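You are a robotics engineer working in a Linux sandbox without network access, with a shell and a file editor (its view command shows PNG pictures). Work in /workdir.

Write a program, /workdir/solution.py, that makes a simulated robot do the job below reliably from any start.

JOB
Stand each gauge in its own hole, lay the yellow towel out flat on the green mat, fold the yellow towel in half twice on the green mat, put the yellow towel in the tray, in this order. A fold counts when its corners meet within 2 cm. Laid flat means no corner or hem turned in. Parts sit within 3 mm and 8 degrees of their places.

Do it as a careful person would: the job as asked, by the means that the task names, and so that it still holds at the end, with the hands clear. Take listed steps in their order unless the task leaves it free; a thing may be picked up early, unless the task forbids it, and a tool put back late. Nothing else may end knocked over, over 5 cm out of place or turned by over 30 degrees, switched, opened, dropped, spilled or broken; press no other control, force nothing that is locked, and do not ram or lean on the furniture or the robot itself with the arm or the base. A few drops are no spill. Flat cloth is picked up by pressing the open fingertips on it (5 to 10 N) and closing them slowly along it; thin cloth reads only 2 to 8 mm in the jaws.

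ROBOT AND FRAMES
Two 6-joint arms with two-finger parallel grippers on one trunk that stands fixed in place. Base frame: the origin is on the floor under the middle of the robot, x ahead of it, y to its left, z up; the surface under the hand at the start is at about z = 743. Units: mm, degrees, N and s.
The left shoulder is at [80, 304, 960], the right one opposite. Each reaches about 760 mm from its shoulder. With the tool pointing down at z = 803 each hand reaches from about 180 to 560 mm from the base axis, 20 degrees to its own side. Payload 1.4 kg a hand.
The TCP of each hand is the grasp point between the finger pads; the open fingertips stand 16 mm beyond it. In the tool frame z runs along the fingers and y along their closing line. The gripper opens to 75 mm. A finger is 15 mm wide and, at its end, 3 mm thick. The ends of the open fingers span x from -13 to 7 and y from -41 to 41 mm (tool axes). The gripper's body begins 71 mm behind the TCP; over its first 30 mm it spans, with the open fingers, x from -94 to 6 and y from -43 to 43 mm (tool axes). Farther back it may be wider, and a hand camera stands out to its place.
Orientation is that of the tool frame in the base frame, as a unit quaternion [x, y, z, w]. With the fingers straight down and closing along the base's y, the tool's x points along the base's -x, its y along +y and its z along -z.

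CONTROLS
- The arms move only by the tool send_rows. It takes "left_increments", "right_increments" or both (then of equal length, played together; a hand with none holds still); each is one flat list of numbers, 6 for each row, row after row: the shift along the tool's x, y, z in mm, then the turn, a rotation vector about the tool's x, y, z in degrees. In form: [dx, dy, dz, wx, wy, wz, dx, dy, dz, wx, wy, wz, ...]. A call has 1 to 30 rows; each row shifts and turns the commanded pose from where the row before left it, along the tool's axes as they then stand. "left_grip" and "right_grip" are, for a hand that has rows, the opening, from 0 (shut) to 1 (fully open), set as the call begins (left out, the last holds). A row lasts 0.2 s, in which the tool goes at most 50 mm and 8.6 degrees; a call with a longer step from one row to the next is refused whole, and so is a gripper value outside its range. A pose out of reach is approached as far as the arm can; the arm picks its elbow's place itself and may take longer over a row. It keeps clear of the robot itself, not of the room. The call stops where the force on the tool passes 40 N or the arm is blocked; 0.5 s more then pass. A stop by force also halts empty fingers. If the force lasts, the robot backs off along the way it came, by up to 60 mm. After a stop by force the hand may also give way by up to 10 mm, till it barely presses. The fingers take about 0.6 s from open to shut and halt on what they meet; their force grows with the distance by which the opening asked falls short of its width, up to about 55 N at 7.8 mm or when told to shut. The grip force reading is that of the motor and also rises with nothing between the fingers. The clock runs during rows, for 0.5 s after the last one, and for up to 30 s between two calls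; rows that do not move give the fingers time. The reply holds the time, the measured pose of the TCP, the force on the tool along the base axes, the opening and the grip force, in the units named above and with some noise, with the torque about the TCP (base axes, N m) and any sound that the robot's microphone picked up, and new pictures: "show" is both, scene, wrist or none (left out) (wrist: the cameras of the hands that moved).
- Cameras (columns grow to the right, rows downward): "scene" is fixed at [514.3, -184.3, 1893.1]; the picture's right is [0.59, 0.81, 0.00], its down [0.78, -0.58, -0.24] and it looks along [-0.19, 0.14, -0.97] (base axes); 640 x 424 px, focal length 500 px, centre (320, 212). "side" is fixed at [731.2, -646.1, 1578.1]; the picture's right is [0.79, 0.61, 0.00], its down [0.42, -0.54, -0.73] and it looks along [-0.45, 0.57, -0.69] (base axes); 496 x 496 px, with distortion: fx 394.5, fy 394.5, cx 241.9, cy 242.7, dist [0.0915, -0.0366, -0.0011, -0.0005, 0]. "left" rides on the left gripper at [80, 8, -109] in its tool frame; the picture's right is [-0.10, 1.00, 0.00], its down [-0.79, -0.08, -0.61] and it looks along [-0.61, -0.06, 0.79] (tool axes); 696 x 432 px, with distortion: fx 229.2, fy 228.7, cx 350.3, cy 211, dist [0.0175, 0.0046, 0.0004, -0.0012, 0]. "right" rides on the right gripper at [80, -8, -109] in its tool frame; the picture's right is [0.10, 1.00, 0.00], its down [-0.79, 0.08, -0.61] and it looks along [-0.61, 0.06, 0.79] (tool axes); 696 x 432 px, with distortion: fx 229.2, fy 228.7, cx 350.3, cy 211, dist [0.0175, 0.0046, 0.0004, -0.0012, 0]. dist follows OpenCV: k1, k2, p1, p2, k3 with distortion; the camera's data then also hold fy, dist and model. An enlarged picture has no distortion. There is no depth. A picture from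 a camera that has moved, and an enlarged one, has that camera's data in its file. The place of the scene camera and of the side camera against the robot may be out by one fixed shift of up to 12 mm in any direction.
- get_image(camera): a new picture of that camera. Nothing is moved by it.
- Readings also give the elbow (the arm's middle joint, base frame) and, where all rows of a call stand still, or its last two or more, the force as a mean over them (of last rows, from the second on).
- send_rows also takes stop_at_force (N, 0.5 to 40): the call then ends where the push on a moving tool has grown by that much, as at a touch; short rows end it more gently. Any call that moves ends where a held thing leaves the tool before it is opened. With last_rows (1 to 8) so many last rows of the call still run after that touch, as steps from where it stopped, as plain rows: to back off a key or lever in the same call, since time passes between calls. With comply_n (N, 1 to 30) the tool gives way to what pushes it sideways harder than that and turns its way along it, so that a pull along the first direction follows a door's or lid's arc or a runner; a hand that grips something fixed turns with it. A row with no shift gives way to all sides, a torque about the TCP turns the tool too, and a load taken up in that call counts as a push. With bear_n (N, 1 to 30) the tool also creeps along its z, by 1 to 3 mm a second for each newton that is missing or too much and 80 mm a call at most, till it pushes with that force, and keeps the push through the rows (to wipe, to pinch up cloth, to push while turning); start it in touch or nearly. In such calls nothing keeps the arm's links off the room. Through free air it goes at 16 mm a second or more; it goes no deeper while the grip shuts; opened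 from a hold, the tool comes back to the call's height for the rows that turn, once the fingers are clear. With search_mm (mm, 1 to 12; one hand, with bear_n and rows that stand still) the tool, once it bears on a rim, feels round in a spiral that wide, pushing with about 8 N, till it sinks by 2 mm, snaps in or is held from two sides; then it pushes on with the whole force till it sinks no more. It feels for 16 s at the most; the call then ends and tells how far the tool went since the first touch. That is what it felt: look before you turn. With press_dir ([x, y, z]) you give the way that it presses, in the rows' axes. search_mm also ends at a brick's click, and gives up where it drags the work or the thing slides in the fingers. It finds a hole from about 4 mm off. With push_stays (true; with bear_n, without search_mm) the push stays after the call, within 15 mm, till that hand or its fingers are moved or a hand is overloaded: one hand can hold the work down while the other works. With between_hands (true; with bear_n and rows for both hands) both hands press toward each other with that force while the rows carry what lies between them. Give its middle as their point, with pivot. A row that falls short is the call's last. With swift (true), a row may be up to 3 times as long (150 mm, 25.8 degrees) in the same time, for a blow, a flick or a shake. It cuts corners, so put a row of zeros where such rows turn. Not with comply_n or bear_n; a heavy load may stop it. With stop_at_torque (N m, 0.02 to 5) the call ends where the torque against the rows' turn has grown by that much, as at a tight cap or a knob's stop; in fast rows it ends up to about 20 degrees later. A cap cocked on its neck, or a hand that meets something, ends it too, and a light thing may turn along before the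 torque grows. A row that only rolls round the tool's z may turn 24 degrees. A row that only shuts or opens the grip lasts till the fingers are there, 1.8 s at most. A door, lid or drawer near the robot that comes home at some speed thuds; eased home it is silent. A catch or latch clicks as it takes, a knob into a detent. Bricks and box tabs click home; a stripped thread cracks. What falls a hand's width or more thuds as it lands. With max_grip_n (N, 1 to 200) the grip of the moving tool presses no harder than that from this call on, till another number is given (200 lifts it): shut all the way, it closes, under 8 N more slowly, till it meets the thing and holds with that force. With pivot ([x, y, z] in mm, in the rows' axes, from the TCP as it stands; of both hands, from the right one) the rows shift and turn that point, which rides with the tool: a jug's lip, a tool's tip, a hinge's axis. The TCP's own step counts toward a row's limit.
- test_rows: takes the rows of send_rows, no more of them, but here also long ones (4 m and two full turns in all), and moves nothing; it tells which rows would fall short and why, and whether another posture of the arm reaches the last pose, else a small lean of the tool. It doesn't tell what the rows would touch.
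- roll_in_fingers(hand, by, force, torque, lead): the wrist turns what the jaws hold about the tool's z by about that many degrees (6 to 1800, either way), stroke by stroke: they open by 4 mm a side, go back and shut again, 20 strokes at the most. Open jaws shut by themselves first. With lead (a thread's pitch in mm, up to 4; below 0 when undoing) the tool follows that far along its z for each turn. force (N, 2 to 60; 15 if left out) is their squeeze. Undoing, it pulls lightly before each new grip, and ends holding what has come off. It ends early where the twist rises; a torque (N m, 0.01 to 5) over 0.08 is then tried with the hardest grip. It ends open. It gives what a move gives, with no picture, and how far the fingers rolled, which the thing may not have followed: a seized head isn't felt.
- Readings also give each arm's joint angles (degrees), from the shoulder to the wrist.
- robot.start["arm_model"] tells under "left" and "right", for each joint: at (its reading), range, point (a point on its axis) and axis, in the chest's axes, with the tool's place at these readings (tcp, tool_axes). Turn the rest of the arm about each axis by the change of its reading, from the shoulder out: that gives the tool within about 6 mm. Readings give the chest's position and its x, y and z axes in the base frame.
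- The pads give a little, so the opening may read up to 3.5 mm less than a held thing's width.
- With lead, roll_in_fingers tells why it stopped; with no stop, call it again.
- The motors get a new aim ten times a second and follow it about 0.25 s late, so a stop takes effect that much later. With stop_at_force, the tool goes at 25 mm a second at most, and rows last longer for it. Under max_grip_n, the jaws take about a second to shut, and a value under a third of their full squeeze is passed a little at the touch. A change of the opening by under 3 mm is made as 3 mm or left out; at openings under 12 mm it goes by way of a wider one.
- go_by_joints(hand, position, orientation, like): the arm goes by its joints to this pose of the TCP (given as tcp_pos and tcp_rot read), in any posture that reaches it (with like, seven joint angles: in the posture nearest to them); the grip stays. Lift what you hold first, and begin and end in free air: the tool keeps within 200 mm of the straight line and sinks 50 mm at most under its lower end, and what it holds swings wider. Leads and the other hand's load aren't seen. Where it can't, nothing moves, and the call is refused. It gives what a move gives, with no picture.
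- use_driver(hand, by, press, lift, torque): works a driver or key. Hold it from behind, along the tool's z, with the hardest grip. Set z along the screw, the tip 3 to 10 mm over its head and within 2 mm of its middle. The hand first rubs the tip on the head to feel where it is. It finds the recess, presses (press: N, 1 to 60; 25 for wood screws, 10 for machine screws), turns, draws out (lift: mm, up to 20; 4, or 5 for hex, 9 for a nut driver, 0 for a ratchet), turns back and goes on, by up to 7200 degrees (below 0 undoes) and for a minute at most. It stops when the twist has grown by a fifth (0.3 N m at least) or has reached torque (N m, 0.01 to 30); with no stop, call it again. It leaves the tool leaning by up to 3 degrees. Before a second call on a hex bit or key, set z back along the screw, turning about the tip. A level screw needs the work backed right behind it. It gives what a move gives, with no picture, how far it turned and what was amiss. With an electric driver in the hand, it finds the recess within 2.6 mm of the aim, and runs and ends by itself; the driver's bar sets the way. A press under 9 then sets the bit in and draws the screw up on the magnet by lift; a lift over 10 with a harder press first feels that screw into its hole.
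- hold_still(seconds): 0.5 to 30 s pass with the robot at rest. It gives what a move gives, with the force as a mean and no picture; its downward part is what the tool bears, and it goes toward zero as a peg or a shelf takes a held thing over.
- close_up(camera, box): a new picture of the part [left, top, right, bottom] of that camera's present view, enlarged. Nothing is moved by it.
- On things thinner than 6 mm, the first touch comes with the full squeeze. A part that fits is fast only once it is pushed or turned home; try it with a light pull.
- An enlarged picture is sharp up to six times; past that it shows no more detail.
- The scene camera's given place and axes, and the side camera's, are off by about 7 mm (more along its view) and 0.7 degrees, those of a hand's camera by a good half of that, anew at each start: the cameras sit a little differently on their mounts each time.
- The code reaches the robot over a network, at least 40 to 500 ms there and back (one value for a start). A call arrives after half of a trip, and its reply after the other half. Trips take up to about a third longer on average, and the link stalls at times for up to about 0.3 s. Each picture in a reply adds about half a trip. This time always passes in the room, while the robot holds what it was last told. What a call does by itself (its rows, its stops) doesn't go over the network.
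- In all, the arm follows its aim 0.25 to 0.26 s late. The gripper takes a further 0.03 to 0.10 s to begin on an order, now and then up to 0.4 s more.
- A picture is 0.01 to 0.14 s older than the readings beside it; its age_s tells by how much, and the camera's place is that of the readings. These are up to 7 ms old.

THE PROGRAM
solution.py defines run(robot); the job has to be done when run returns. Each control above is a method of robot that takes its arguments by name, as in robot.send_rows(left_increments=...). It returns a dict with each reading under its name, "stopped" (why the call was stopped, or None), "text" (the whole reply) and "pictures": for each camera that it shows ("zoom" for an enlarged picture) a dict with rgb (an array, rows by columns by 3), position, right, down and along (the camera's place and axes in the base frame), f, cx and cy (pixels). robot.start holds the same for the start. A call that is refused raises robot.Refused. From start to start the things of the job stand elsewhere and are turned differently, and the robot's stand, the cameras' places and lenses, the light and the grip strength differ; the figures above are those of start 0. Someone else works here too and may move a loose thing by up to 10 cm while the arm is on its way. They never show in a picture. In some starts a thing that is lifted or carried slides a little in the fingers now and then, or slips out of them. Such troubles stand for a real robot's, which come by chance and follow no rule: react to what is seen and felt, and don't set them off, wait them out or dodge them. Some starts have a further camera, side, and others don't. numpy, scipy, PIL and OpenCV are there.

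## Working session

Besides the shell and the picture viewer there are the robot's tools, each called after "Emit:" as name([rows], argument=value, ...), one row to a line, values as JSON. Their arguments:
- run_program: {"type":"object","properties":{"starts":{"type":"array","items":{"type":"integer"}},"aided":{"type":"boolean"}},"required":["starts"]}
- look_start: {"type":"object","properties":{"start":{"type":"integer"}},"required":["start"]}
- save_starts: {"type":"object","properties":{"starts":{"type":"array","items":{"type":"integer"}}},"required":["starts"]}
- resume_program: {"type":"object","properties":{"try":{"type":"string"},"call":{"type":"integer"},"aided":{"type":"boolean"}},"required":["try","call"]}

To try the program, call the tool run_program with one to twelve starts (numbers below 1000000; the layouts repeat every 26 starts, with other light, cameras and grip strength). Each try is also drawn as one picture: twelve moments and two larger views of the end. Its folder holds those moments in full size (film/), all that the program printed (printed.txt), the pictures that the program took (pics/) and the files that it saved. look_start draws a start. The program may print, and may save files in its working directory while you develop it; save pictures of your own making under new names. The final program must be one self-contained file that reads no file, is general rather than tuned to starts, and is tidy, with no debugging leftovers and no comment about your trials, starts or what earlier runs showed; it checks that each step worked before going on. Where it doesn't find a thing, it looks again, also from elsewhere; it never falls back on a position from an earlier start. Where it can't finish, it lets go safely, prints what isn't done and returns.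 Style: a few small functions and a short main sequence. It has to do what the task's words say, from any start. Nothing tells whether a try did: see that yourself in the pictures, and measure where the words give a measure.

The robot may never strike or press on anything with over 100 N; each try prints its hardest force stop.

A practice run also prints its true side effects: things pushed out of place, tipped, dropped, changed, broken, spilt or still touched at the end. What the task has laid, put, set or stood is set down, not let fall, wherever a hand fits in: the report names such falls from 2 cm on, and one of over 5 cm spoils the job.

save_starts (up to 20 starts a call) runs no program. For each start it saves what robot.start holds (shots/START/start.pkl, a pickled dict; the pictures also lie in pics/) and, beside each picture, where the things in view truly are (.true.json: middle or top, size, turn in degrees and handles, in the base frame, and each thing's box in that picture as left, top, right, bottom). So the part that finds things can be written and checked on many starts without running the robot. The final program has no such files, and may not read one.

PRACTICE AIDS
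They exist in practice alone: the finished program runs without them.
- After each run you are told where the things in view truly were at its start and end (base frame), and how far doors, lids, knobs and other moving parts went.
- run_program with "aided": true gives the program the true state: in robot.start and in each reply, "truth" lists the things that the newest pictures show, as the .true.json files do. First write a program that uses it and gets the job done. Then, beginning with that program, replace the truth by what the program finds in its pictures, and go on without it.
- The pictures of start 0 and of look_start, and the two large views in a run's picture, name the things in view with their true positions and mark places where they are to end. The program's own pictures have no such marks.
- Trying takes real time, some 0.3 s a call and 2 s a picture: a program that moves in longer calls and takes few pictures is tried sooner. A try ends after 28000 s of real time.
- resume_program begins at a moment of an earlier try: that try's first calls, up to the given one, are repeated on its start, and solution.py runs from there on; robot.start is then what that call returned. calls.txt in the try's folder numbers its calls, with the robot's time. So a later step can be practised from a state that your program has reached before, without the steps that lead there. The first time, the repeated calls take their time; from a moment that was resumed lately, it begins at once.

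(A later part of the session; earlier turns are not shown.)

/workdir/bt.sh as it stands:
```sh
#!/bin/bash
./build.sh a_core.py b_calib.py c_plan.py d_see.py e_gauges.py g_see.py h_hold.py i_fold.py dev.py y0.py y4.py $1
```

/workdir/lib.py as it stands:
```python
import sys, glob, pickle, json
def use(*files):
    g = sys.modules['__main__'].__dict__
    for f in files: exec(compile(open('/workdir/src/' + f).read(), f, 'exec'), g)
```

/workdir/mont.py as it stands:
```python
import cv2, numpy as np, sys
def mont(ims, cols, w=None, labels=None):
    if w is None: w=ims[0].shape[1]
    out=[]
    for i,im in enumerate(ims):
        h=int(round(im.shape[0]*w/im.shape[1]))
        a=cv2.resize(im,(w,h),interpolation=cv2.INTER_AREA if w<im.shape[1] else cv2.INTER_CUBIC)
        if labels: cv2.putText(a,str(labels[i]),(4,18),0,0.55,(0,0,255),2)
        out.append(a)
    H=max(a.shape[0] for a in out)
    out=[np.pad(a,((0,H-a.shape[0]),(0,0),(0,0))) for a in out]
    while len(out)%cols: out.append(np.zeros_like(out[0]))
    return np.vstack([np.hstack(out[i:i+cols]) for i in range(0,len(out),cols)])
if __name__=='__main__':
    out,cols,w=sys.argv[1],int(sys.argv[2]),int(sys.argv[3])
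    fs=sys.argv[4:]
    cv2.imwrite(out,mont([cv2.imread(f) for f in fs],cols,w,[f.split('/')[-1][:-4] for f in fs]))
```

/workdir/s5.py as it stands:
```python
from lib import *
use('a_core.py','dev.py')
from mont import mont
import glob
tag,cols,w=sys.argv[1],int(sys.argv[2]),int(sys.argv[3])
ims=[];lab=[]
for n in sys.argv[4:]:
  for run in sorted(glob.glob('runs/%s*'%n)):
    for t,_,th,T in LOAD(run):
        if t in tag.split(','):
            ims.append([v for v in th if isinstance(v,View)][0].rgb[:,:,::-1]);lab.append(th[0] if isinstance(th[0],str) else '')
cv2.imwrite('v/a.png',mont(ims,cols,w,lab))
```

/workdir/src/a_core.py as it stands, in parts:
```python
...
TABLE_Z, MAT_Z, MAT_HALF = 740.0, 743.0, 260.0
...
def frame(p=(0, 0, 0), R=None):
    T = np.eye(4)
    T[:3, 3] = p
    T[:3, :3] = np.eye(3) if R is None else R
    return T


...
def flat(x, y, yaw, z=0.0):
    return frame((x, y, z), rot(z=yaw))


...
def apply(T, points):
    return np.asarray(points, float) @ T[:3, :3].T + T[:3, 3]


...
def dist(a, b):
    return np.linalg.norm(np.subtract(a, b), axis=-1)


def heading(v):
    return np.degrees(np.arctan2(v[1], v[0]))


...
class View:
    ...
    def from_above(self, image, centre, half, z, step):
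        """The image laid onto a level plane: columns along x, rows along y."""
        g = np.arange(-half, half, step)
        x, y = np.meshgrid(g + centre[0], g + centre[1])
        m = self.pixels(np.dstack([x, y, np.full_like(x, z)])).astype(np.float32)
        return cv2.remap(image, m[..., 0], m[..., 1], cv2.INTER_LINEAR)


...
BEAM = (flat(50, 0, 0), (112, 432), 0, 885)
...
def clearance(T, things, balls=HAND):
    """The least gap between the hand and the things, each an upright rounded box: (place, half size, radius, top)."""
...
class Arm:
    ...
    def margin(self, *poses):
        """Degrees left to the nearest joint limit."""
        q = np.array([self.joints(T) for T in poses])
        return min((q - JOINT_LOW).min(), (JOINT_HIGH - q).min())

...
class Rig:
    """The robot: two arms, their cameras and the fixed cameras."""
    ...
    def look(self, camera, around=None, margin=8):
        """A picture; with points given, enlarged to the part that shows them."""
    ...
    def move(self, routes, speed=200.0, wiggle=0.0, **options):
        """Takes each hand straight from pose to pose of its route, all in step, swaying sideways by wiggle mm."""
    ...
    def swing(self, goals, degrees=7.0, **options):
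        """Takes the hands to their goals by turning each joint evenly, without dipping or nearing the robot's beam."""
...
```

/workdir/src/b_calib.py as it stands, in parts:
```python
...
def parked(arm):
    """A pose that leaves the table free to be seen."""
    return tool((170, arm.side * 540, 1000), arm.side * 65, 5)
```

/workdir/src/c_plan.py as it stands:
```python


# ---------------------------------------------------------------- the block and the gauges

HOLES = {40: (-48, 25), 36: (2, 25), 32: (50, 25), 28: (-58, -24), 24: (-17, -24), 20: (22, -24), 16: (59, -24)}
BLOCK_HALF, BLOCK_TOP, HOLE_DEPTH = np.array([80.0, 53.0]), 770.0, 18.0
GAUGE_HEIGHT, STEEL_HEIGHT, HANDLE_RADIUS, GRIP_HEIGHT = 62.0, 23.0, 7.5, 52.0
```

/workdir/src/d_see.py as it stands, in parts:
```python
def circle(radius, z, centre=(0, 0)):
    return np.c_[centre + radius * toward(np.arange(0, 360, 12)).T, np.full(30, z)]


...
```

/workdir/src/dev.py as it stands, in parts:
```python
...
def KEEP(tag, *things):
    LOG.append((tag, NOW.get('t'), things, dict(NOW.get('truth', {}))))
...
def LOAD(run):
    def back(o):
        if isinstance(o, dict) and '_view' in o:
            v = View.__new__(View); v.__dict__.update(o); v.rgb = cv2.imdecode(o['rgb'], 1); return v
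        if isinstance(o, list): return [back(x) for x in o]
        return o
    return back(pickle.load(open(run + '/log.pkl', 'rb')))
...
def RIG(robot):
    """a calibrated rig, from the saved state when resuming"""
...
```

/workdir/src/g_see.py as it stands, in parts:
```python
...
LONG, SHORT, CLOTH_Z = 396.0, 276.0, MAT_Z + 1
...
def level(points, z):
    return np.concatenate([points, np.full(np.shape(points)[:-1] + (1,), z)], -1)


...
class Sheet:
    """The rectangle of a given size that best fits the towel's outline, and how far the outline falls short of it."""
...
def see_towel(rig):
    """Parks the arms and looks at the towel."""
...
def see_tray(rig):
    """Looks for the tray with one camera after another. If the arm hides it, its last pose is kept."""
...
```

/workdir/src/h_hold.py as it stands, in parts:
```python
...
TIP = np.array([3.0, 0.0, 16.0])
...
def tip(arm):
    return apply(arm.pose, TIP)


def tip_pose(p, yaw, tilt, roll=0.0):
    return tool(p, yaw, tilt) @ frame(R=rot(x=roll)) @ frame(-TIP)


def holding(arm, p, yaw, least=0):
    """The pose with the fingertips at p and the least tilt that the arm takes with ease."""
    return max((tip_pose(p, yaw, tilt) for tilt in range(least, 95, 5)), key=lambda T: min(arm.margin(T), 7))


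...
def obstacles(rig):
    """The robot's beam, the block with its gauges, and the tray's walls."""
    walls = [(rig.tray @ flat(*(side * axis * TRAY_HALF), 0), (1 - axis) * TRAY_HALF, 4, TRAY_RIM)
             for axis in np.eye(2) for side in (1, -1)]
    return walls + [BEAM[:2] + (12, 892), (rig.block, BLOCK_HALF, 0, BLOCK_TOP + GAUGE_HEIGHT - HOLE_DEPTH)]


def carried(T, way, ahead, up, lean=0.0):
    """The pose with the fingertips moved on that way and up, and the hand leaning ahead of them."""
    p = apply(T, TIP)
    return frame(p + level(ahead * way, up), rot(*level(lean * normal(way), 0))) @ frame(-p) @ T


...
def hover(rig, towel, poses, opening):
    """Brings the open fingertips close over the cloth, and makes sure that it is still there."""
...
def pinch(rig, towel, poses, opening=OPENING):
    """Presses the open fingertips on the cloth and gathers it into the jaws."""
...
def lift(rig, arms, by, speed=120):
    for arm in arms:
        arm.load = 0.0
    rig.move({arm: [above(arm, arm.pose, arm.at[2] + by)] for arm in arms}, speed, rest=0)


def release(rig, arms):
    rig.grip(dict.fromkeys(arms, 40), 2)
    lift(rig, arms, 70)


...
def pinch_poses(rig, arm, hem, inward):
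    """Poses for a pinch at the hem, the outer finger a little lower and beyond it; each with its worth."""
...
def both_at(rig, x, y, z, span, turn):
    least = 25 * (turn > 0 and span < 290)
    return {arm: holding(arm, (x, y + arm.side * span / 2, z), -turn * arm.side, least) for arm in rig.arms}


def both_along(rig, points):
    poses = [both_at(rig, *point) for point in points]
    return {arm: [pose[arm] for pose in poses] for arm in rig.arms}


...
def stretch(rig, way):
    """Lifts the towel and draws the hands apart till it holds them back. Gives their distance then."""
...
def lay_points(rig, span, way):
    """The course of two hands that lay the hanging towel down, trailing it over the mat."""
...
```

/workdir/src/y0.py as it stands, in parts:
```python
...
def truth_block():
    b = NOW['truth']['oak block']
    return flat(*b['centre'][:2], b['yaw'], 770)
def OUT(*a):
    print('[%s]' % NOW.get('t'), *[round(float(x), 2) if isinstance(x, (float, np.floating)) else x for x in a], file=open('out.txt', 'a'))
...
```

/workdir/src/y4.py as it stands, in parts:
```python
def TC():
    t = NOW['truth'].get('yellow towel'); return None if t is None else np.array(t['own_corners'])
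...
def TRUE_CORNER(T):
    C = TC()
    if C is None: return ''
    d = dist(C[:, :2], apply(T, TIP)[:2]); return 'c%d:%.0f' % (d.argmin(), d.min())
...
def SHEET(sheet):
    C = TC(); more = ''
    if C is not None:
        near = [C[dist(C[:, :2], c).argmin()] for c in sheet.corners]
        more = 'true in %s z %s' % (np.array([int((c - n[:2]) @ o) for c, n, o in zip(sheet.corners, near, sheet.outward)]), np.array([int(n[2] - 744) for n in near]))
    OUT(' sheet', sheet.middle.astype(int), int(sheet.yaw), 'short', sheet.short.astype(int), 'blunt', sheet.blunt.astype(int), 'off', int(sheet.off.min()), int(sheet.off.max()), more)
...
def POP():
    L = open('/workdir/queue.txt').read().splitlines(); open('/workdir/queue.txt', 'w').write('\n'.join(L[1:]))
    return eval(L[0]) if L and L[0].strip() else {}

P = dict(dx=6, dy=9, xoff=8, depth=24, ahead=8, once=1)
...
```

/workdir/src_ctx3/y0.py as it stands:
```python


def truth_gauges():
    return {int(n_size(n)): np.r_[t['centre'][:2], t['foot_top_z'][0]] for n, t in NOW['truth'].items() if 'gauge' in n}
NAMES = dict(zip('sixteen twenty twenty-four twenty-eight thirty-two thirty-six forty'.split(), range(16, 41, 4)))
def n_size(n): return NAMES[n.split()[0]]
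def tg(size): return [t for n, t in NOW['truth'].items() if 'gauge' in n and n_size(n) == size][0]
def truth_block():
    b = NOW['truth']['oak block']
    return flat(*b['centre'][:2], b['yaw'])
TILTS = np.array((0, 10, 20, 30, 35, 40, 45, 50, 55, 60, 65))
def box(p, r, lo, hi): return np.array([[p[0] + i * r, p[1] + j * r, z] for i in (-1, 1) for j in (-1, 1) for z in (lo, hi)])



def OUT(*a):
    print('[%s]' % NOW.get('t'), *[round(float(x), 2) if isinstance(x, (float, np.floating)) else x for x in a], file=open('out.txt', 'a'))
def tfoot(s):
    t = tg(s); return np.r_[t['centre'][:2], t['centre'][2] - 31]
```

Emit:
run_program(starts=[1,2,3,4,5,6,7,8,9], aided=true)

```text
start 1: the program ran to its end; ended at 183 s after 101 calls; force stops 0; side effects: none; picture: runs/118_start1/film.png
truly, at the start (base frame, mm): oak block middle [567.0, 305.0, 755.0], turned -156.0 degrees; sixteen millimetre gauge middle [442.0, 327.0, 771.0], turned 140.0 degrees; twenty millimetre gauge middle [265.0, 307.0, 771.0], turned -77.0 degrees; twenty-four millimetre gauge middle [373.0, 345.0, 771.0], turned -66.0 degrees; twenty-eight millimetre gauge middle [537.0, 422.0, 771.0], turned 25.0 degrees; thirty-two millimetre gauge middle [388.0, 421.0, 771.0], turned -86.0 degrees; thirty-six millimetre gauge middle [250.0, 229.0, 771.0], turned 156.0 degrees; forty millimetre gauge middle [322.0, 278.0, 771.0], turned -43.0 degrees; yellow towel middle [374.0, -144.0, 764.0], its own corners [[379.0, -191.0, 744.0], [462.0, -206.0, 772.0], [487.0, -156.0, 744.0], [315.0, -13.0, 744.0]], 28% lying open; green mat top [505.0, -50.0, 743.0], turned -90.0 degrees; tray top [420.0, -435.0, 744.0], turned -90.0 degrees
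truly, at the end (base frame, mm): oak block middle [567.0, 305.0, 755.0], turned -156.0 degrees; sixteen millimetre gauge middle [442.0, 327.0, 771.0], turned 140.0 degrees; twenty millimetre gauge middle [265.0, 307.0, 771.0], turned -77.0 degrees; twenty-four millimetre gauge middle [373.0, 345.0, 771.0], turned -66.0 degrees; twenty-eight millimetre gauge middle [537.0, 422.0, 771.0], turned 25.0 degrees; thirty-two millimetre gauge middle [388.0, 421.0, 771.0], turned -86.0 degrees; thirty-six millimetre gauge middle [250.0, 229.0, 771.0], turned 156.0 degrees; forty millimetre gauge middle [322.0, 278.0, 771.0], turned -43.0 degrees; yellow towel middle [444.0, -18.0, 748.0], its own corners [[302.0, -114.0, 744.0], [533.0, -215.0, 744.0], [323.0, 43.0, 744.0], [486.0, 201.0, 744.0]], 57% lying open; green mat top [505.0, -50.0, 743.0], turned -90.0 degrees; tray top [420.0, -435.0, 744.0], turned -90.0 degrees; tray middle [420.0, -435.0, 755.0], turned -90.0 degrees
[17 23s] calib [506.  -50.4  -0.2] 0.6 5 5
[81 144s] STOPPED stopped in row 4 (left hand): the held thing left the tool; the commanded pose is now the measured one
real 393 cpu 7

start 2: the program ran to its end; ended at 193 s after 106 calls; force stops 0; side effects: none; picture: runs/118_start2/film.png
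truly, at the start (base frame, mm): oak block middle [581.0, 369.0, 755.0], turned -156.0 degrees; sixteen millimetre gauge middle [350.0, 355.0, 771.0], turned 38.0 degrees; twenty millimetre gauge middle [329.0, 451.0, 771.0], turned -106.0 degrees; twenty-four millimetre gauge middle [220.0, 215.0, 771.0], turned -139.0 degrees; twenty-eight millimetre gauge middle [395.0, 324.0, 771.0], turned 86.0 degrees; thirty-two millimetre gauge middle [464.0, 227.0, 771.0], turned -171.0 degrees; thirty-six millimetre gauge middle [335.0, 245.0, 771.0], turned -96.0 degrees; forty millimetre gauge middle [241.0, 318.0, 771.0], turned -150.0 degrees; yellow towel middle [306.0, -195.0, 762.0], its own corners [[308.0, -246.0, 744.0], [375.0, -261.0, 777.0], [420.0, -151.0, 744.0], [208.0, -70.0, 744.0]], 33% lying open; green mat top [455.0, -100.0, 743.0], turned -90.0 degrees; tray top [370.0, -485.0, 744.0], turned -90.0 degrees
truly, at the end (base frame, mm): oak block middle [581.0, 369.0, 755.0], turned -156.0 degrees; sixteen millimetre gauge middle [350.0, 355.0, 771.0], turned 38.0 degrees; twenty millimetre gauge middle [329.0, 451.0, 771.0], turned -106.0 degrees; twenty-four millimetre gauge middle [220.0, 215.0, 771.0], turned -139.0 degrees; twenty-eight millimetre gauge middle [395.0, 324.0, 771.0], turned 86.0 degrees; thirty-two millimetre gauge middle [464.0, 227.0, 771.0], turned -171.0 degrees; thirty-six millimetre gauge middle [335.0, 245.0, 771.0], turned -96.0 degrees; forty millimetre gauge middle [241.0, 318.0, 771.0], turned -150.0 degrees; yellow towel middle [331.0, -90.0, 749.0], its own corners [[421.0, -199.0, 744.0], [281.0, -279.0, 744.0], [474.0, 22.0, 744.0], [277.0, 66.0, 744.0]], 53% lying open; green mat top [455.0, -100.0, 743.0], turned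 -90.0 degrees; tray top [370.0, -485.0, 744.0], turned -90.0 degrees; tray middle [370.0, -485.0, 755.0], turned -90.0 degrees
[17 20s] calib [ 455.7 -100.1    0.1] 0.88 5 5
real 478 cpu 7

start 3: the program ran to its end; ended at 254 s after 117 calls; force stops 0; side effects: none; picture: runs/118_start3/film.png
truly, at the start (base frame, mm): oak block middle [616.0, 358.0, 755.0], turned 92.0 degrees; sixteen millimetre gauge middle [417.0, 350.0, 771.0], turned -143.0 degrees; twenty millimetre gauge middle [561.0, 243.0, 771.0], turned -93.0 degrees; twenty-four millimetre gauge middle [347.0, 432.0, 771.0], turned 70.0 degrees; twenty-eight millimetre gauge middle [328.0, 344.0, 771.0], turned -174.0 degrees; thirty-two millimetre gauge middle [521.0, 384.0, 771.0], turned 3.0 degrees; thirty-six millimetre gauge middle [467.0, 312.0, 771.0], turned 82.0 degrees; forty millimetre gauge middle [436.0, 418.0, 771.0], turned -166.0 degrees; yellow towel middle [382.0, -214.0, 761.0], its own corners [[383.0, -276.0, 744.0], [398.0, -371.0, 772.0], [406.0, -157.0, 744.0], [267.0, -136.0, 741.0]], 29% lying open; green mat top [555.0, -50.0, 743.0], turned -90.0 degrees; tray top [470.0, -435.0, 744.0], turned -90.0 degrees; tray middle [470.0, -435.0, 755.0], turned -90.0 degrees
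truly, at the end (base frame, mm): oak block middle [616.0, 358.0, 755.0], turned 92.0 degrees; sixteen millimetre gauge middle [417.0, 350.0, 771.0], turned -143.0 degrees; twenty millimetre gauge middle [561.0, 243.0, 771.0], turned -93.0 degrees; twenty-four millimetre gauge middle [347.0, 432.0, 771.0], turned 70.0 degrees; twenty-eight millimetre gauge middle [328.0, 344.0, 771.0], turned -174.0 degrees; thirty-two millimetre gauge middle [521.0, 384.0, 771.0], turned 3.0 degrees; thirty-six millimetre gauge middle [467.0, 312.0, 771.0], turned 82.0 degrees; forty millimetre gauge middle [436.0, 418.0, 771.0], turned -166.0 degrees; yellow towel middle [432.0, -40.0, 746.0], its own corners [[319.0, -232.0, 746.0], [578.0, -180.0, 744.0], [558.0, 145.0, 750.0], [316.0, 122.0, 744.0]], 91% lying open; green mat top [555.0, -50.0, 743.0], turned -90.0 degrees; tray top [470.0, -435.0, 744.0], turned -90.0 degrees; tray middle [470.0, -435.0, 755.0], turned -90.0 degrees
[17 26s] calib [556.3 -49.9   0.2] 0.63 5 5
[71 153s] STOPPED stopped in row 9 (left hand): the arm was blocked (hand on something outside); the commanded pose is now the measured one
real 605 cpu 8

start 4: the program ran to its end; ended at 180 s after 91 calls; force stops 0; side effects: none; picture: runs/118_start4/film.png
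truly, at the start (base frame, mm): oak block middle [679.0, 353.0, 755.0], turned 178.0 degrees; sixteen millimetre gauge middle [439.0, 467.0, 771.0], turned 74.0 degrees; twenty millimetre gauge middle [564.0, 293.0, 771.0], turned 139.0 degrees; twenty-four millimetre gauge middle [562.0, 474.0, 771.0], turned -24.0 degrees; twenty-eight millimetre gauge middle [441.0, 277.0, 771.0], turned -48.0 degrees; thirty-two millimetre gauge middle [380.0, 414.0, 771.0], turned -161.0 degrees; thirty-six millimetre gauge middle [448.0, 389.0, 771.0], turned 69.0 degrees; forty millimetre gauge middle [522.0, 356.0, 771.0], turned -177.0 degrees; yellow towel middle [391.0, -194.0, 760.0], its own corners [[364.0, -223.0, 744.0], [447.0, -329.0, 769.0], [454.0, -222.0, 744.0], [340.0, -50.0, 744.0]], 31% lying open; green mat top [555.0, -50.0, 743.0], turned -90.0 degrees; tray top [470.0, -435.0, 744.0], turned -90.0 degrees; tray middle [470.0, -435.0, 755.0], turned -90.0 degrees
truly, at the end (base frame, mm): oak block middle [679.0, 353.0, 755.0], turned 178.0 degrees; sixteen millimetre gauge middle [439.0, 467.0, 771.0], turned 74.0 degrees; twenty millimetre gauge middle [564.0, 293.0, 771.0], turned 139.0 degrees; twenty-four millimetre gauge middle [562.0, 474.0, 771.0], turned -24.0 degrees; twenty-eight millimetre gauge middle [441.0, 277.0, 771.0], turned -48.0 degrees; thirty-two millimetre gauge middle [380.0, 414.0, 771.0], turned -161.0 degrees; thirty-six millimetre gauge middle [448.0, 389.0, 771.0], turned 69.0 degrees; forty millimetre gauge middle [522.0, 356.0, 771.0], turned -177.0 degrees; yellow towel middle [517.0, -105.0, 750.0], its own corners [[305.0, -127.0, 744.0], [435.0, -239.0, 745.0], [584.0, -170.0, 744.0], [611.0, 73.0, 744.0]], 61%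 lying open; green mat top [555.0, -50.0, 743.0], turned -90.0 degrees; tray top [470.0, -435.0, 744.0], turned -90.0 degrees; tray middle [470.0, -435.0, 755.0], turned -90.0 degrees
[17 21s] calib [555.5 -51.1  -0.2] 0.7 5 5
real 386 cpu 7

start 5: the program ran to its end; ended at 207 s after 106 calls; force stops 0; side effects: none; picture: runs/118_start5/film.png
truly, at the start (base frame, mm): oak block middle [611.0, 345.0, 755.0], turned 42.0 degrees; sixteen millimetre gauge middle [448.0, 433.0, 771.0], turned -42.0 degrees; twenty millimetre gauge middle [328.0, 221.0, 771.0], turned 70.0 degrees; twenty-four millimetre gauge middle [300.0, 270.0, 771.0], turned -142.0 degrees; twenty-eight millimetre gauge middle [396.0, 407.0, 771.0], turned -97.0 degrees; thirty-two millimetre gauge middle [401.0, 265.0, 771.0], turned -100.0 degrees; thirty-six millimetre gauge middle [371.0, 339.0, 771.0], turned 86.0 degrees; forty millimetre gauge middle [374.0, 499.0, 771.0], turned -69.0 degrees; yellow towel middle [331.0, -192.0, 763.0], its own corners [[317.0, -240.0, 744.0], [427.0, -219.0, 773.0], [438.0, -172.0, 744.0], [235.0, -97.0, 743.0]], 27% lying open; green mat top [505.0, -50.0, 743.0], turned -90.0 degrees; tray top [420.0, -435.0, 744.0], turned -90.0 degrees; tray middle [420.0, -435.0, 755.0], turned -90.0 degrees
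truly, at the end (base frame, mm): oak block middle [611.0, 345.0, 755.0], turned 42.0 degrees; sixteen millimetre gauge middle [448.0, 433.0, 771.0], turned -42.0 degrees; twenty millimetre gauge middle [328.0, 221.0, 771.0], turned 71.0 degrees; twenty-four millimetre gauge middle [300.0, 270.0, 771.0], turned -142.0 degrees; twenty-eight millimetre gauge middle [396.0, 407.0, 771.0], turned -97.0 degrees; thirty-two millimetre gauge middle [401.0, 265.0, 771.0], turned -100.0 degrees; thirty-six millimetre gauge middle [371.0, 339.0, 771.0], turned 86.0 degrees; forty millimetre gauge middle [374.0, 499.0, 771.0], turned -69.0 degrees; yellow towel middle [386.0, -45.0, 746.0], its own corners [[255.0, -178.0, 770.0], [479.0, -186.0, 744.0], [547.0, 120.0, 744.0], [282.0, 165.0, 744.0]], 85% lying open; green mat top [505.0, -50.0, 743.0], turned -90.0 degrees; tray top [420.0, -435.0, 744.0], turned -90.0 degrees; tray middle [420.0, -435.0, 755.0], turned -90.0 degrees
[17 24s] calib [506.4 -50.1   0.1] 0.64 5 5
[62 119s] STOPPED stopped in row 4 (left hand): the held thing left the tool; the commanded pose is now the measured one
real 495 cpu 7

start 6: the program ran to its end; ended at 233 s after 108 calls; force stops 0; side effects: none; picture: runs/118_start6/film.png
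truly, at the start (base frame, mm): oak block middle [615.0, 263.0, 755.0], turned -90.0 degrees; sixteen millimetre gauge middle [431.0, 281.0, 771.0], turned 95.0 degrees; twenty millimetre gauge middle [317.0, 196.0, 771.0], turned -107.0 degrees; twenty-four millimetre gauge middle [493.0, 272.0, 771.0], turned -29.0 degrees; twenty-eight millimetre gauge middle [437.0, 342.0, 771.0], turned 105.0 degrees; thirty-two millimetre gauge middle [457.0, 448.0, 771.0], turned -61.0 degrees; thirty-six millimetre gauge middle [323.0, 372.0, 771.0], turned 26.0 degrees; forty millimetre gauge middle [342.0, 262.0, 771.0], turned -32.0 degrees; yellow towel middle [394.0, -228.0, 760.0], its own corners [[396.0, -276.0, 744.0], [481.0, -288.0, 772.0], [519.0, -178.0, 744.0], [282.0, -127.0, 744.0]], 32% lying open; green mat top [505.0, -100.0, 743.0], turned -90.0 degrees; tray top [420.0, -485.0, 744.0], turned -90.0 degrees
truly, at the end (base frame, mm): oak block middle [615.0, 263.0, 755.0], turned -90.0 degrees; sixteen millimetre gauge middle [431.0, 281.0, 771.0], turned 95.0 degrees; twenty millimetre gauge middle [317.0, 196.0, 771.0], turned -107.0 degrees; twenty-four millimetre gauge middle [493.0, 272.0, 771.0], turned -29.0 degrees; twenty-eight millimetre gauge middle [437.0, 342.0, 771.0], turned 105.0 degrees; thirty-two millimetre gauge middle [457.0, 448.0, 771.0], turned -61.0 degrees; thirty-six millimetre gauge middle [323.0, 372.0, 771.0], turned 26.0 degrees; forty millimetre gauge middle [342.0, 262.0, 771.0], turned -32.0 degrees; yellow towel middle [375.0, -84.0, 749.0], its own corners [[354.0, -238.0, 744.0], [409.0, -280.0, 744.0], [539.0, 58.0, 747.0], [298.0, 115.0, 744.0]], 73% lying open; green mat top [505.0, -100.0, 743.0], turned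 -90.0 degrees; tray top [420.0, -485.0, 744.0], turned -90.0 degrees; tray middle [420.0, -485.0, 755.0], turned -90.0 degrees
[17 26s] calib [ 505.1 -101.6   -0.2] 0.79 5 5
real 486 cpu 7

start 7: the program ran to its end; ended at 218 s after 113 calls; force stops 0; side effects: none; picture: runs/118_start7/film.png
truly, at the start (base frame, mm): oak block middle [613.0, 405.0, 755.0], turned 13.0 degrees; sixteen millimetre gauge middle [356.0, 399.0, 771.0], turned 4.0 degrees; twenty millimetre gauge middle [457.0, 529.0, 771.0], turned -146.0 degrees; twenty-four millimetre gauge middle [474.0, 462.0, 771.0], turned 29.0 degrees; twenty-eight millimetre gauge middle [400.0, 371.0, 771.0], turned 151.0 degrees; thirty-two millimetre gauge middle [360.0, 500.0, 771.0], turned -91.0 degrees; thirty-six millimetre gauge middle [525.0, 589.0, 771.0], turned 156.0 degrees; forty millimetre gauge middle [330.0, 564.0, 771.0], turned -46.0 degrees; yellow towel middle [376.0, -97.0, 762.0], its own corners [[378.0, -144.0, 744.0], [473.0, -140.0, 744.0], [461.0, -54.0, 744.0], [324.0, 23.0, 744.0]], 31% lying open; green mat top [555.0, 50.0, 743.0], turned -90.0 degrees; tray top [470.0, -335.0, 744.0], turned -90.0 degrees
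truly, at the end (base frame, mm): oak block middle [613.0, 405.0, 755.0], turned 13.0 degrees; sixteen millimetre gauge middle [356.0, 399.0, 771.0], turned 4.0 degrees; twenty millimetre gauge middle [457.0, 529.0, 771.0], turned -146.0 degrees; twenty-four millimetre gauge middle [474.0, 462.0, 771.0], turned 29.0 degrees; twenty-eight millimetre gauge middle [400.0, 371.0, 771.0], turned 151.0 degrees; thirty-two millimetre gauge middle [360.0, 500.0, 771.0], turned -91.0 degrees; thirty-six millimetre gauge middle [525.0, 589.0, 771.0], turned 156.0 degrees; forty millimetre gauge middle [330.0, 564.0, 771.0], turned -46.0 degrees; yellow towel middle [414.0, -35.0, 750.0], its own corners [[306.0, -84.0, 744.0], [563.0, -129.0, 760.0], [462.0, 117.0, 744.0], [301.0, 60.0, 744.0]], 61% lying open; green mat top [555.0, 50.0, 743.0], turned -90.0 degrees; tray top [470.0, -335.0, 744.0], turned -90.0 degrees; tray middle [470.0, -335.0, 755.0], turned -90.0 degrees
[17 23s] calib [557.2  50.6   0.1] 0.69 5 5
[66 121s] STOPPED stopped in row 4 (right hand): the held thing left the tool; the commanded pose is now the measured one
real 490 cpu 8

start 8: the program ran to its end; ended at 189 s after 101 calls; force stops 0; side effects: none; picture: runs/118_start8/film.png
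truly, at the start (base frame, mm): oak block middle [532.0, 297.0, 755.0], turned -72.0 degrees; sixteen millimetre gauge middle [416.0, 358.0, 771.0], turned -154.0 degrees; twenty millimetre gauge middle [356.0, 326.0, 771.0], turned -8.0 degrees; twenty-four millimetre gauge middle [359.0, 259.0, 771.0], turned -20.0 degrees; twenty-eight millimetre gauge middle [295.0, 363.0, 771.0], turned 137.0 degrees; thirty-two millimetre gauge middle [416.0, 302.0, 771.0], turned 71.0 degrees; thirty-six millimetre gauge middle [380.0, 416.0, 771.0], turned 33.0 degrees; forty millimetre gauge middle [601.0, 451.0, 771.0], turned -25.0 degrees; yellow towel middle [364.0, -148.0, 764.0], its own corners [[345.0, -200.0, 744.0], [413.0, -244.0, 757.0], [444.0, -191.0, 744.0], [337.0, 3.0, 744.0]], 27% lying open; green mat top [505.0, -50.0, 743.0], turned -90.0 degrees; tray top [420.0, -435.0, 744.0], turned -90.0 degrees
truly, at the end (base frame, mm): oak block middle [532.0, 297.0, 755.0], turned -72.0 degrees; sixteen millimetre gauge middle [416.0, 358.0, 771.0], turned -154.0 degrees; twenty millimetre gauge middle [356.0, 326.0, 771.0], turned -8.0 degrees; twenty-four millimetre gauge middle [359.0, 259.0, 771.0], turned -20.0 degrees; twenty-eight millimetre gauge middle [295.0, 363.0, 771.0], turned 137.0 degrees; thirty-two millimetre gauge middle [416.0, 302.0, 771.0], turned 71.0 degrees; thirty-six millimetre gauge middle [380.0, 416.0, 771.0], turned 33.0 degrees; forty millimetre gauge middle [601.0, 451.0, 771.0], turned -25.0 degrees; yellow towel middle [384.0, -37.0, 745.0], its own corners [[224.0, -137.0, 741.0], [434.0, -235.0, 744.0], [555.0, 121.0, 752.0], [291.0, 163.0, 744.0]], 88% lying open; green mat top [505.0, -50.0, 743.0], turned -90.0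 degrees; tray top [420.0, -435.0, 744.0], turned -90.0 degrees; tray middle [420.0, -435.0, 755.0], turned -90.0 degrees
[17 20s] calib [506.  -50.2  -0.2] 0.65 5 5
real 422 cpu 7

start 9: the program ran to its end; ended at 213 s after 99 calls; force stops 0; side effects: none; picture: runs/118_start9/film.png
truly, at the start (base frame, mm): oak block middle [623.0, 356.0, 755.0], turned 174.0 degrees; sixteen millimetre gauge middle [505.0, 402.0, 771.0], turned -143.0 degrees; twenty millimetre gauge middle [260.0, 389.0, 771.0], turned 98.0 degrees; twenty-four millimetre gauge middle [387.0, 244.0, 771.0], turned -121.0 degrees; twenty-eight millimetre gauge middle [447.0, 334.0, 771.0], turned 179.0 degrees; thirty-two millimetre gauge middle [266.0, 295.0, 771.0], turned -159.0 degrees; thirty-six millimetre gauge middle [344.0, 436.0, 771.0], turned -134.0 degrees; forty millimetre gauge middle [528.0, 252.0, 771.0], turned 72.0 degrees; yellow towel middle [338.0, -208.0, 766.0], its own corners [[337.0, -263.0, 744.0], [457.0, -216.0, 744.0], [428.0, -170.0, 744.0], [237.0, -149.0, 743.0]], 25% lying open; green mat top [505.0, -50.0, 743.0], turned -90.0 degrees; tray top [420.0, -435.0, 744.0], turned -90.0 degrees
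truly, at the end (base frame, mm): oak block middle [623.0, 356.0, 755.0], turned 174.0 degrees; sixteen millimetre gauge middle [505.0, 402.0, 771.0], turned -143.0 degrees; twenty millimetre gauge middle [260.0, 389.0, 771.0], turned 98.0 degrees; twenty-four millimetre gauge middle [387.0, 244.0, 771.0], turned -121.0 degrees; twenty-eight millimetre gauge middle [447.0, 334.0, 771.0], turned 179.0 degrees; thirty-two millimetre gauge middle [266.0, 295.0, 771.0], turned -159.0 degrees; thirty-six millimetre gauge middle [344.0, 436.0, 771.0], turned -134.0 degrees; forty millimetre gauge middle [528.0, 252.0, 771.0], turned 72.0 degrees; yellow towel middle [434.0, -73.0, 749.0], its own corners [[308.0, -163.0, 744.0], [511.0, -277.0, 750.0], [293.0, 20.0, 744.0], [491.0, 146.0, 748.0]], 56% lying open; green mat top [505.0, -50.0, 743.0], turned -90.0 degrees; tray top [420.0, -435.0, 744.0], turned -90.0 degrees; tray middle [420.0, -435.0, 755.0], turned -90.0 degrees
[17 27s] calib [507.4 -48.9   0.3] 0.71 5 5
real 452 cpu 7
```

```bash
cd /workdir && cat > s6.py <<'E'
from lib import *
use('a_core.py','dev.py')
from mont import mont
ims=[];lab=[]
for run in sys.argv[1:]:
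    for t,_,th,T in LOAD('runs/'+run):
        if t=='held':
            v=th[1]; C=th[2]; im=v.from_above(v.rgb,C[:2],70,744,0.8)[:,:,::-1].copy()
            cv2.circle(im,(87,87),2,(255,0,0),-1); ims.append(im); lab.append(run.split('start')[1]+' '+th[0])
    while len(ims)%8: ims.append(ims[0]*0); lab.append('')
cv2.imwrite('v/a.png',mont(ims,8,175,lab))
E
python s6.py 118_start{3,6,9,1,4,7,2,5,8}
```

```text
(no output)
```

View /workdir/v/a.png

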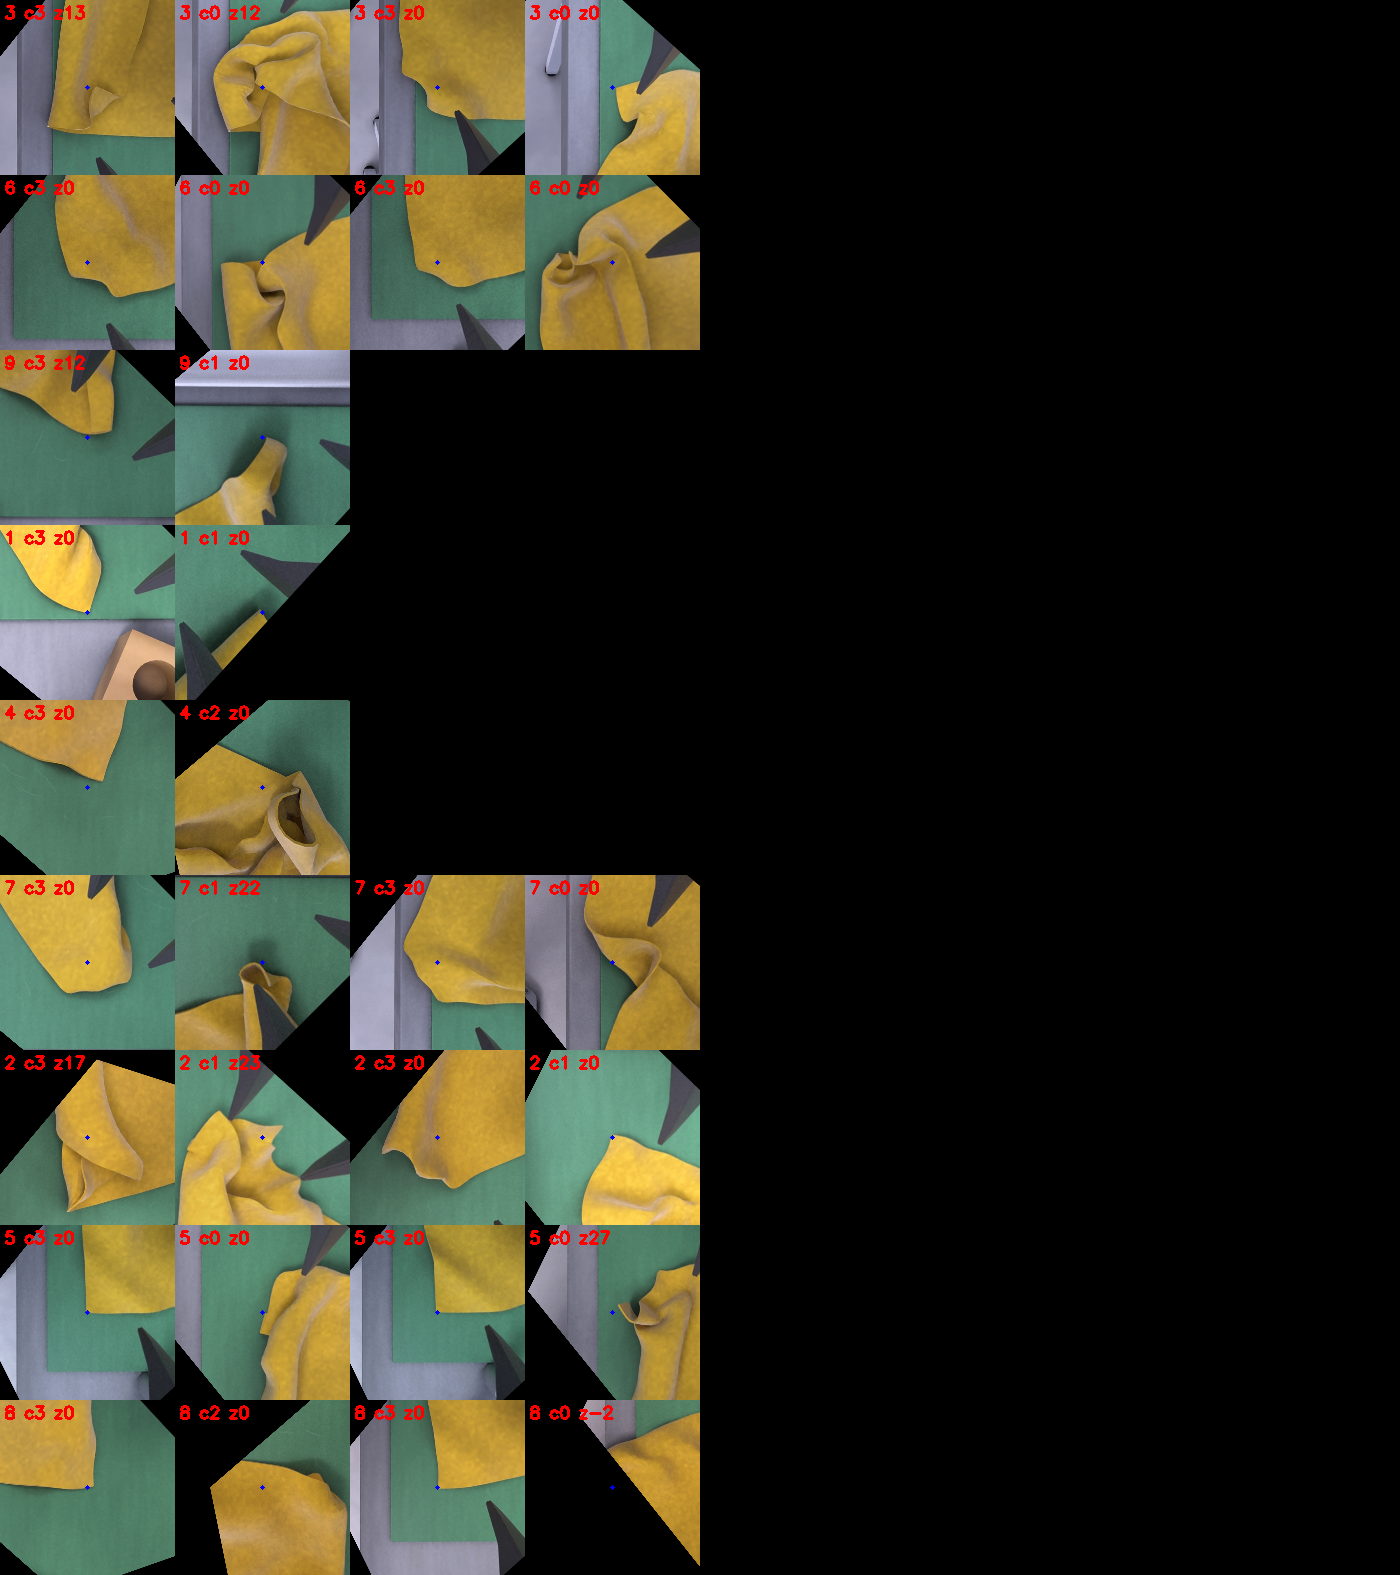

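```bash
cd /workdir && cp src/h_hold_ctx13.txt src/h_hold.py && grep -n -e 'sheet' runs/114_start20/out.txt | head -4 | cut -c1-150; grep -n -e 'sheet' runs/114_start14/out.txt | head -4| cut -c1-150; cat > t2.py <<'E'
from lib import *
use('a_core.py','b_calib.py','c_plan.py','d_see.py','e_gauges.py','g_see.py','h_hold.py','i_fold.py','dev.py','y0.py','y4.py')
S=pickle.load(open('shots/20/start.pkl','rb'))
class R: start=S
rig=Rig(R)
for arm in rig.arms:
  for y in (0,-60):
    for x,z in ((600,1030),(560,980),(480,890),(400,810),(320,757),(290,757)):
        o=[]
        for turn in (45,70,90,110,135):
            T=holding(arm,(x,y+arm.side*175,z),-turn*arm.side); o.append('%3d/%3d/%3d'%(arm.margin(T),np.degrees(np.arccos(-T[2,2])),clearance(T,[BEAM])))
        print(arm.name,y,x,z,' '.join(o))
  break
E
python t2.py
```

```text
10:[46 88s]  sheet [461 -32] -89 short [6 1 6 9] blunt [ 2  2  4 14] off -6 2 true in [ 1  0  7 14] z [-2 -4  1  0]
23:[84 179s]  sheet [444 -18] 0 short [ 6 13  6 19] blunt [ 3 15  4  8] off -15 2 true in [ 5 15  9 44] z [2 0 6 0]
26:[99 209s]  sheet [444 -17] 0 short [ 6 55  7 20] blunt [ 3 11  4  8] off -39 1 true in [ 4 56 10 45] z [2 0 6 0]
30:[121 255s]  sheet [445  -2] -4 short [ 6  6  7 20] blunt [3 9 4 9] off -14 3 true in [ 4  8 10 44] z [2 0 6 0]
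16:[64 134s]  sheet [459 -24] -89 short [ 3  7 33 16] blunt [ 0 16 15  2] off -24 4 true in [ 2 12 36 27] z [3 0 0 6]
23:[83 180s]  sheet [414  -3] -3 short [-3 27 10 27] blunt [ 2 16  2  1] off -27 5 true in [11 27  9 31] z [21  0  7  0]
30:[102 226s]  sheet [419 -20] 1 short [ 1  7  6 20] blunt [ 1 10  5  1] off -20 4 true in [ 4  8  5 27] z [5 0 6 0]
33:[115 252s]  sheet [420 -20] 1 short [ 2 37  6 20] blunt [2 8 5 1] off -26 5 true in [ 4 38  6 28] z [5 0 6 0]
left 0 600 1030  11/ 45/369  16/ 65/398 -74/ 70/429 -106/  0/434 -91/  0/418
left 0 560 980  14/ 29/336  12/ 40/367 -27/ 65/375 -54/  0/374 -40/  0/358
left 0 480 890  13/  4/272   7/  0/289  10/  0/281  14/  0/263   3/  0/245
left 0 400 810  34/  0/178  36/  0/194  37/  0/185  33/  0/163   8/  0/145
left 0 320 757  52/  0/ 92  49/  0/113  46/  0/103  40/  0/ 81  15/  0/ 62
left 0 290 757  45/  0/ 62  42/  0/ 83  39/  0/ 73  36/  0/ 51  19/  0/ 32
left -60 600 1030  23/ 50/362   9/ 59/402  -3/ 90/417 -123/  0/434 -107/  0/418
left -60 560 980  21/ 35/327   9/ 40/367   9/ 75/370 -71/  0/374 -56/  0/358
left -60 480 890   7/  4/272   8/  4/286   8/  4/281   8/  0/263  10/  0/245
left -60 400 810  30/  0/178  32/  0/194  33/  0/185  35/  0/163  16/  0/145
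left -60 320 757  49/  0/ 92  50/  0/113  51/  0/103  49/  0/ 81  24/  0/ 62
left -60 290 757  52/  0/ 62  53/  0/ 83  50/  0/ 73  46/  0/ 51  28/  0/ 32
```

```bash
cd /workdir && cat > src/z30.py <<'E'

def damage():
    C = TC(); ideal = np.array([(-135, -195), (135, -195), (135, 195), (-135, 195)], float)
    best = None
    for s in (1, -1):
        I = ideal * (s, 1)
        f = least_squares(lambda x: (apply(flat(*x), level(I, 0))[:, :2] - C[:, :2]).ravel(), np.r_[C[:, :2].mean(0), heading(C[3] - C[0] + C[2] - C[1]) - 90], loss='soft_l1', f_scale=2)
        if best is None or f.cost < best.cost: best = f
    return np.linalg.norm(best.fun.reshape(4, 2), axis=1).astype(int).tolist(), (C[:, 2] - 744).astype(int).tolist()

def turn_over(rig, towel):
    sheet = Sheet(towel, (SHORT, LONG))
    poses = {arm: max(pinch_poses(rig, arm, sheet.tips[k], -sheet.outward[k]), key=lambda o: o[0] + 20 * (o[2] * arm.side > 0))[1]
             for arm, k in ((rig.left, 2), (rig.right, 1))}
    OUT('TURN', [TRUE_CORNER(T) for T in poses.values()], [heading(T[:, 1]) - 90 for T in poses.values()])
    pinch(rig, towel, poses); lift(rig, poses, 45, 80)
    span = stretch(rig, 1)
    points = [p[:4] + (turn,) for p, turn in zip(lay_points(rig, span, -1), np.minimum(np.linspace(45, 150, 11), 135))]
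    rig.swing(both_at(rig, *points[0]), degrees=6, pressing=True)
    rig.move(both_along(rig, points[1:]), 130, pressing=True)
    release(rig, rig.arms)

def corner_view(rig, arm, p, tag):
    v = rig.look(arm.name, np.array([np.r_[p + d, 744] for d in ((-40, -40), (40, 40), (40, -40), (-40, 40))]))
    C = TC(); k = dist(C[:, :2], p).argmin()
    KEEP('hang', '%s c%d z%d' % (tag, k, C[k, 2] - 744), v)

def wipe(rig, towel, at, out):
    def route(arm, turn, lean, tilt):
        T = carried(tip_pose(level(at, MAT_Z), heading(out) + turn, tilt), out, 0, 0, -lean)
        T = T @ frame((0, np.sign(T[:2, 1] @ out) * (P['op'] / 2 + 3), 0))
        return [carried(T, out, ahead, up + tilt / 10) for ahead, up in ((-62, 8), (-55, P['z']), (0, P['z']), (35, P['z']))]
    options = {(arm, turn, lean, tilt): route(arm, turn, lean, tilt) for lean in (40, 30, 20) for tilt in (0, 15, 30) for arm in rig.arms for turn in (90, -90)}
    key = max(options, key=lambda key: min(key[0].margin(*options[key]), 6, *(clearance(T, obstacles(rig)) / 2 for T in options[key])))
    arm, R = key[0], options[key]; OUT('WIPE', arm.name, key[1:], arm.margin(*R))
    rig.swing({other: parked(other) for other in rig.arms if other is not arm}, rest=0)
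    hover(rig, None, {arm: R[0]}, P['op'])
    rig.move({arm: R[:2]}, 40, rest=1); z = [tip(arm)[2] - apply(R[1], TIP)[2]]
    corner_view(rig, arm, at, 'before')
    rig.move({arm: R[2:]}, 40, rest=1, pressing=True); OUT('  z', z, tip(arm) - apply(R[-1], TIP))
    lift(rig, [arm], 50)
    corner_view(rig, arm, at, 'after')

def main(robot):
    P.update(op=30, z=3); q = POP(); P.update(q); OUT(q)
    rig = RIG(robot); rig.block = truth_block(); rig.tray = None
    see_tray(rig)
    towel = see_towel(rig); OUT('RESULT start', damage())
    if P.get('flip'):
        turn_over(rig, towel)
        towel = see_towel(rig); OUT('RESULT flipped', damage())
    for _ in range(P.get('n', 2)):
        sheet = Sheet(towel, (SHORT, LONG)); SHEET(sheet)
        if not (sheet.short > 8).any(): break
        for k in np.flatnonzero(sheet.short > 8):
            wipe(rig, towel, sheet.tips[k], sheet.outward[k])
        towel = see_towel(rig); OUT('RESULT wiped', damage())
E
./bt.sh z30.py; echo "dict(flip=1)" > queue.txt
```

```text
(no output)
```

Emit:
resume_program(try="114_start20", call=84, aided=true)

```text
start 20: the program ran to its end; ended at 279 s after 47 calls; force stops 0; side effects: none; picture: runs/119_start20/film.png
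truly, at the start (base frame, mm): oak block middle [712.0, 334.0, 755.0], turned 16.0 degrees; sixteen millimetre gauge middle [353.0, 384.0, 771.0], turned 157.0 degrees; twenty millimetre gauge middle [357.0, 318.0, 771.0], turned 133.0 degrees; twenty-four millimetre gauge middle [567.0, 433.0, 771.0], turned -64.0 degrees; twenty-eight millimetre gauge middle [503.0, 395.0, 771.0], turned -7.0 degrees; thirty-two millimetre gauge middle [360.0, 442.0, 771.0], turned -31.0 degrees; thirty-six millimetre gauge middle [410.0, 261.0, 771.0], turned 115.0 degrees; forty millimetre gauge middle [487.0, 273.0, 771.0], turned -135.0 degrees; yellow towel middle [409.0, -160.0, 763.0], its own corners [[421.0, -202.0, 744.0], [522.0, -185.0, 744.0], [536.0, -138.0, 744.0], [307.0, -67.0, 744.0]], 29% lying open; green mat top [555.0, -50.0, 743.0], turned -90.0 degrees; tray top [470.0, -435.0, 744.0], turned -90.0 degrees
truly, at the end (base frame, mm): oak block middle [712.0, 334.0, 755.0], turned 16.0 degrees; sixteen millimetre gauge middle [353.0, 384.0, 771.0], turned 157.0 degrees; twenty millimetre gauge middle [357.0, 318.0, 771.0], turned 133.0 degrees; twenty-four millimetre gauge middle [567.0, 433.0, 771.0], turned -64.0 degrees; twenty-eight millimetre gauge middle [503.0, 395.0, 771.0], turned -7.0 degrees; thirty-two millimetre gauge middle [360.0, 442.0, 771.0], turned -31.0 degrees; thirty-six millimetre gauge middle [410.0, 261.0, 771.0], turned 115.0 degrees; forty millimetre gauge middle [487.0, 273.0, 771.0], turned -135.0 degrees; yellow towel middle [450.0, -13.0, 744.0], its own corners [[310.0, 177.0, 744.0], [576.0, 179.0, 765.0], [589.0, -203.0, 744.0], [318.0, -212.0, 753.0]], 100% lying open; green mat top [555.0, -50.0, 743.0], turned -90.0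 degrees; tray top [470.0, -435.0, 744.0], turned -90.0 degrees; tray middle [470.0, -435.0, 755.0], turned -90.0 degrees
real 170 cpu 2
```

```bash
cd /workdir && grep -v -e '] tray' -e TOWEL runs/119*/out.txt | cut -c1-160; python s5.py hang,towel 5 360 119
```

```text
[None] {'flip': 1}
[6 184s] RESULT start ([4, 40, 3, 12], [6, 0, 2, 0])
[6 184s] TURN ['c0:13', 'c3:14'] [np.float64(-47.06487308544056), np.float64(44.725340885575235)]
[14 204s]  pinch left 1.9 [-1.8  1.9] [-1.5 -5.5  0.8] tilt 25
[14 204s]  pinch right 2.2 [4.7 1.3] [-1.6  7.4 -0.4] tilt 10
[18 212s]  LAY 349.09 249.0 -1 -14.27
[27 236s] RESULT flipped ([1, 31, 1, 13], [0, 20, 0, 11])
[27 236s]  sheet [453 -11] 1 short [ 8  6 21  5] blunt [13  3 10  2] off -16 3 true in [14  7 39  3] z [11  0 20  0]
[27 236s] WIPE left (90, 40, 30) 39.19
[34 254s]   z [np.float64(-0.10938250411675199)] [-0.2  1.8 -2.1]
[36 255s] WIPE left (-90, 40, 15) 31.71
[42 270s]   z [np.float64(0.7675337255976729)] [-3.   0.5 -1.8]
[47 278s] RESULT wiped ([1, 5, 2, 0], [0, 21, 0, 9])
[47 278s]  sheet [453 -11] 1 short [0 6 7 5] blunt [6 3 9 1] off -6 3 true in [ 0  7 15  3] z [ 9  0 21  0]
```

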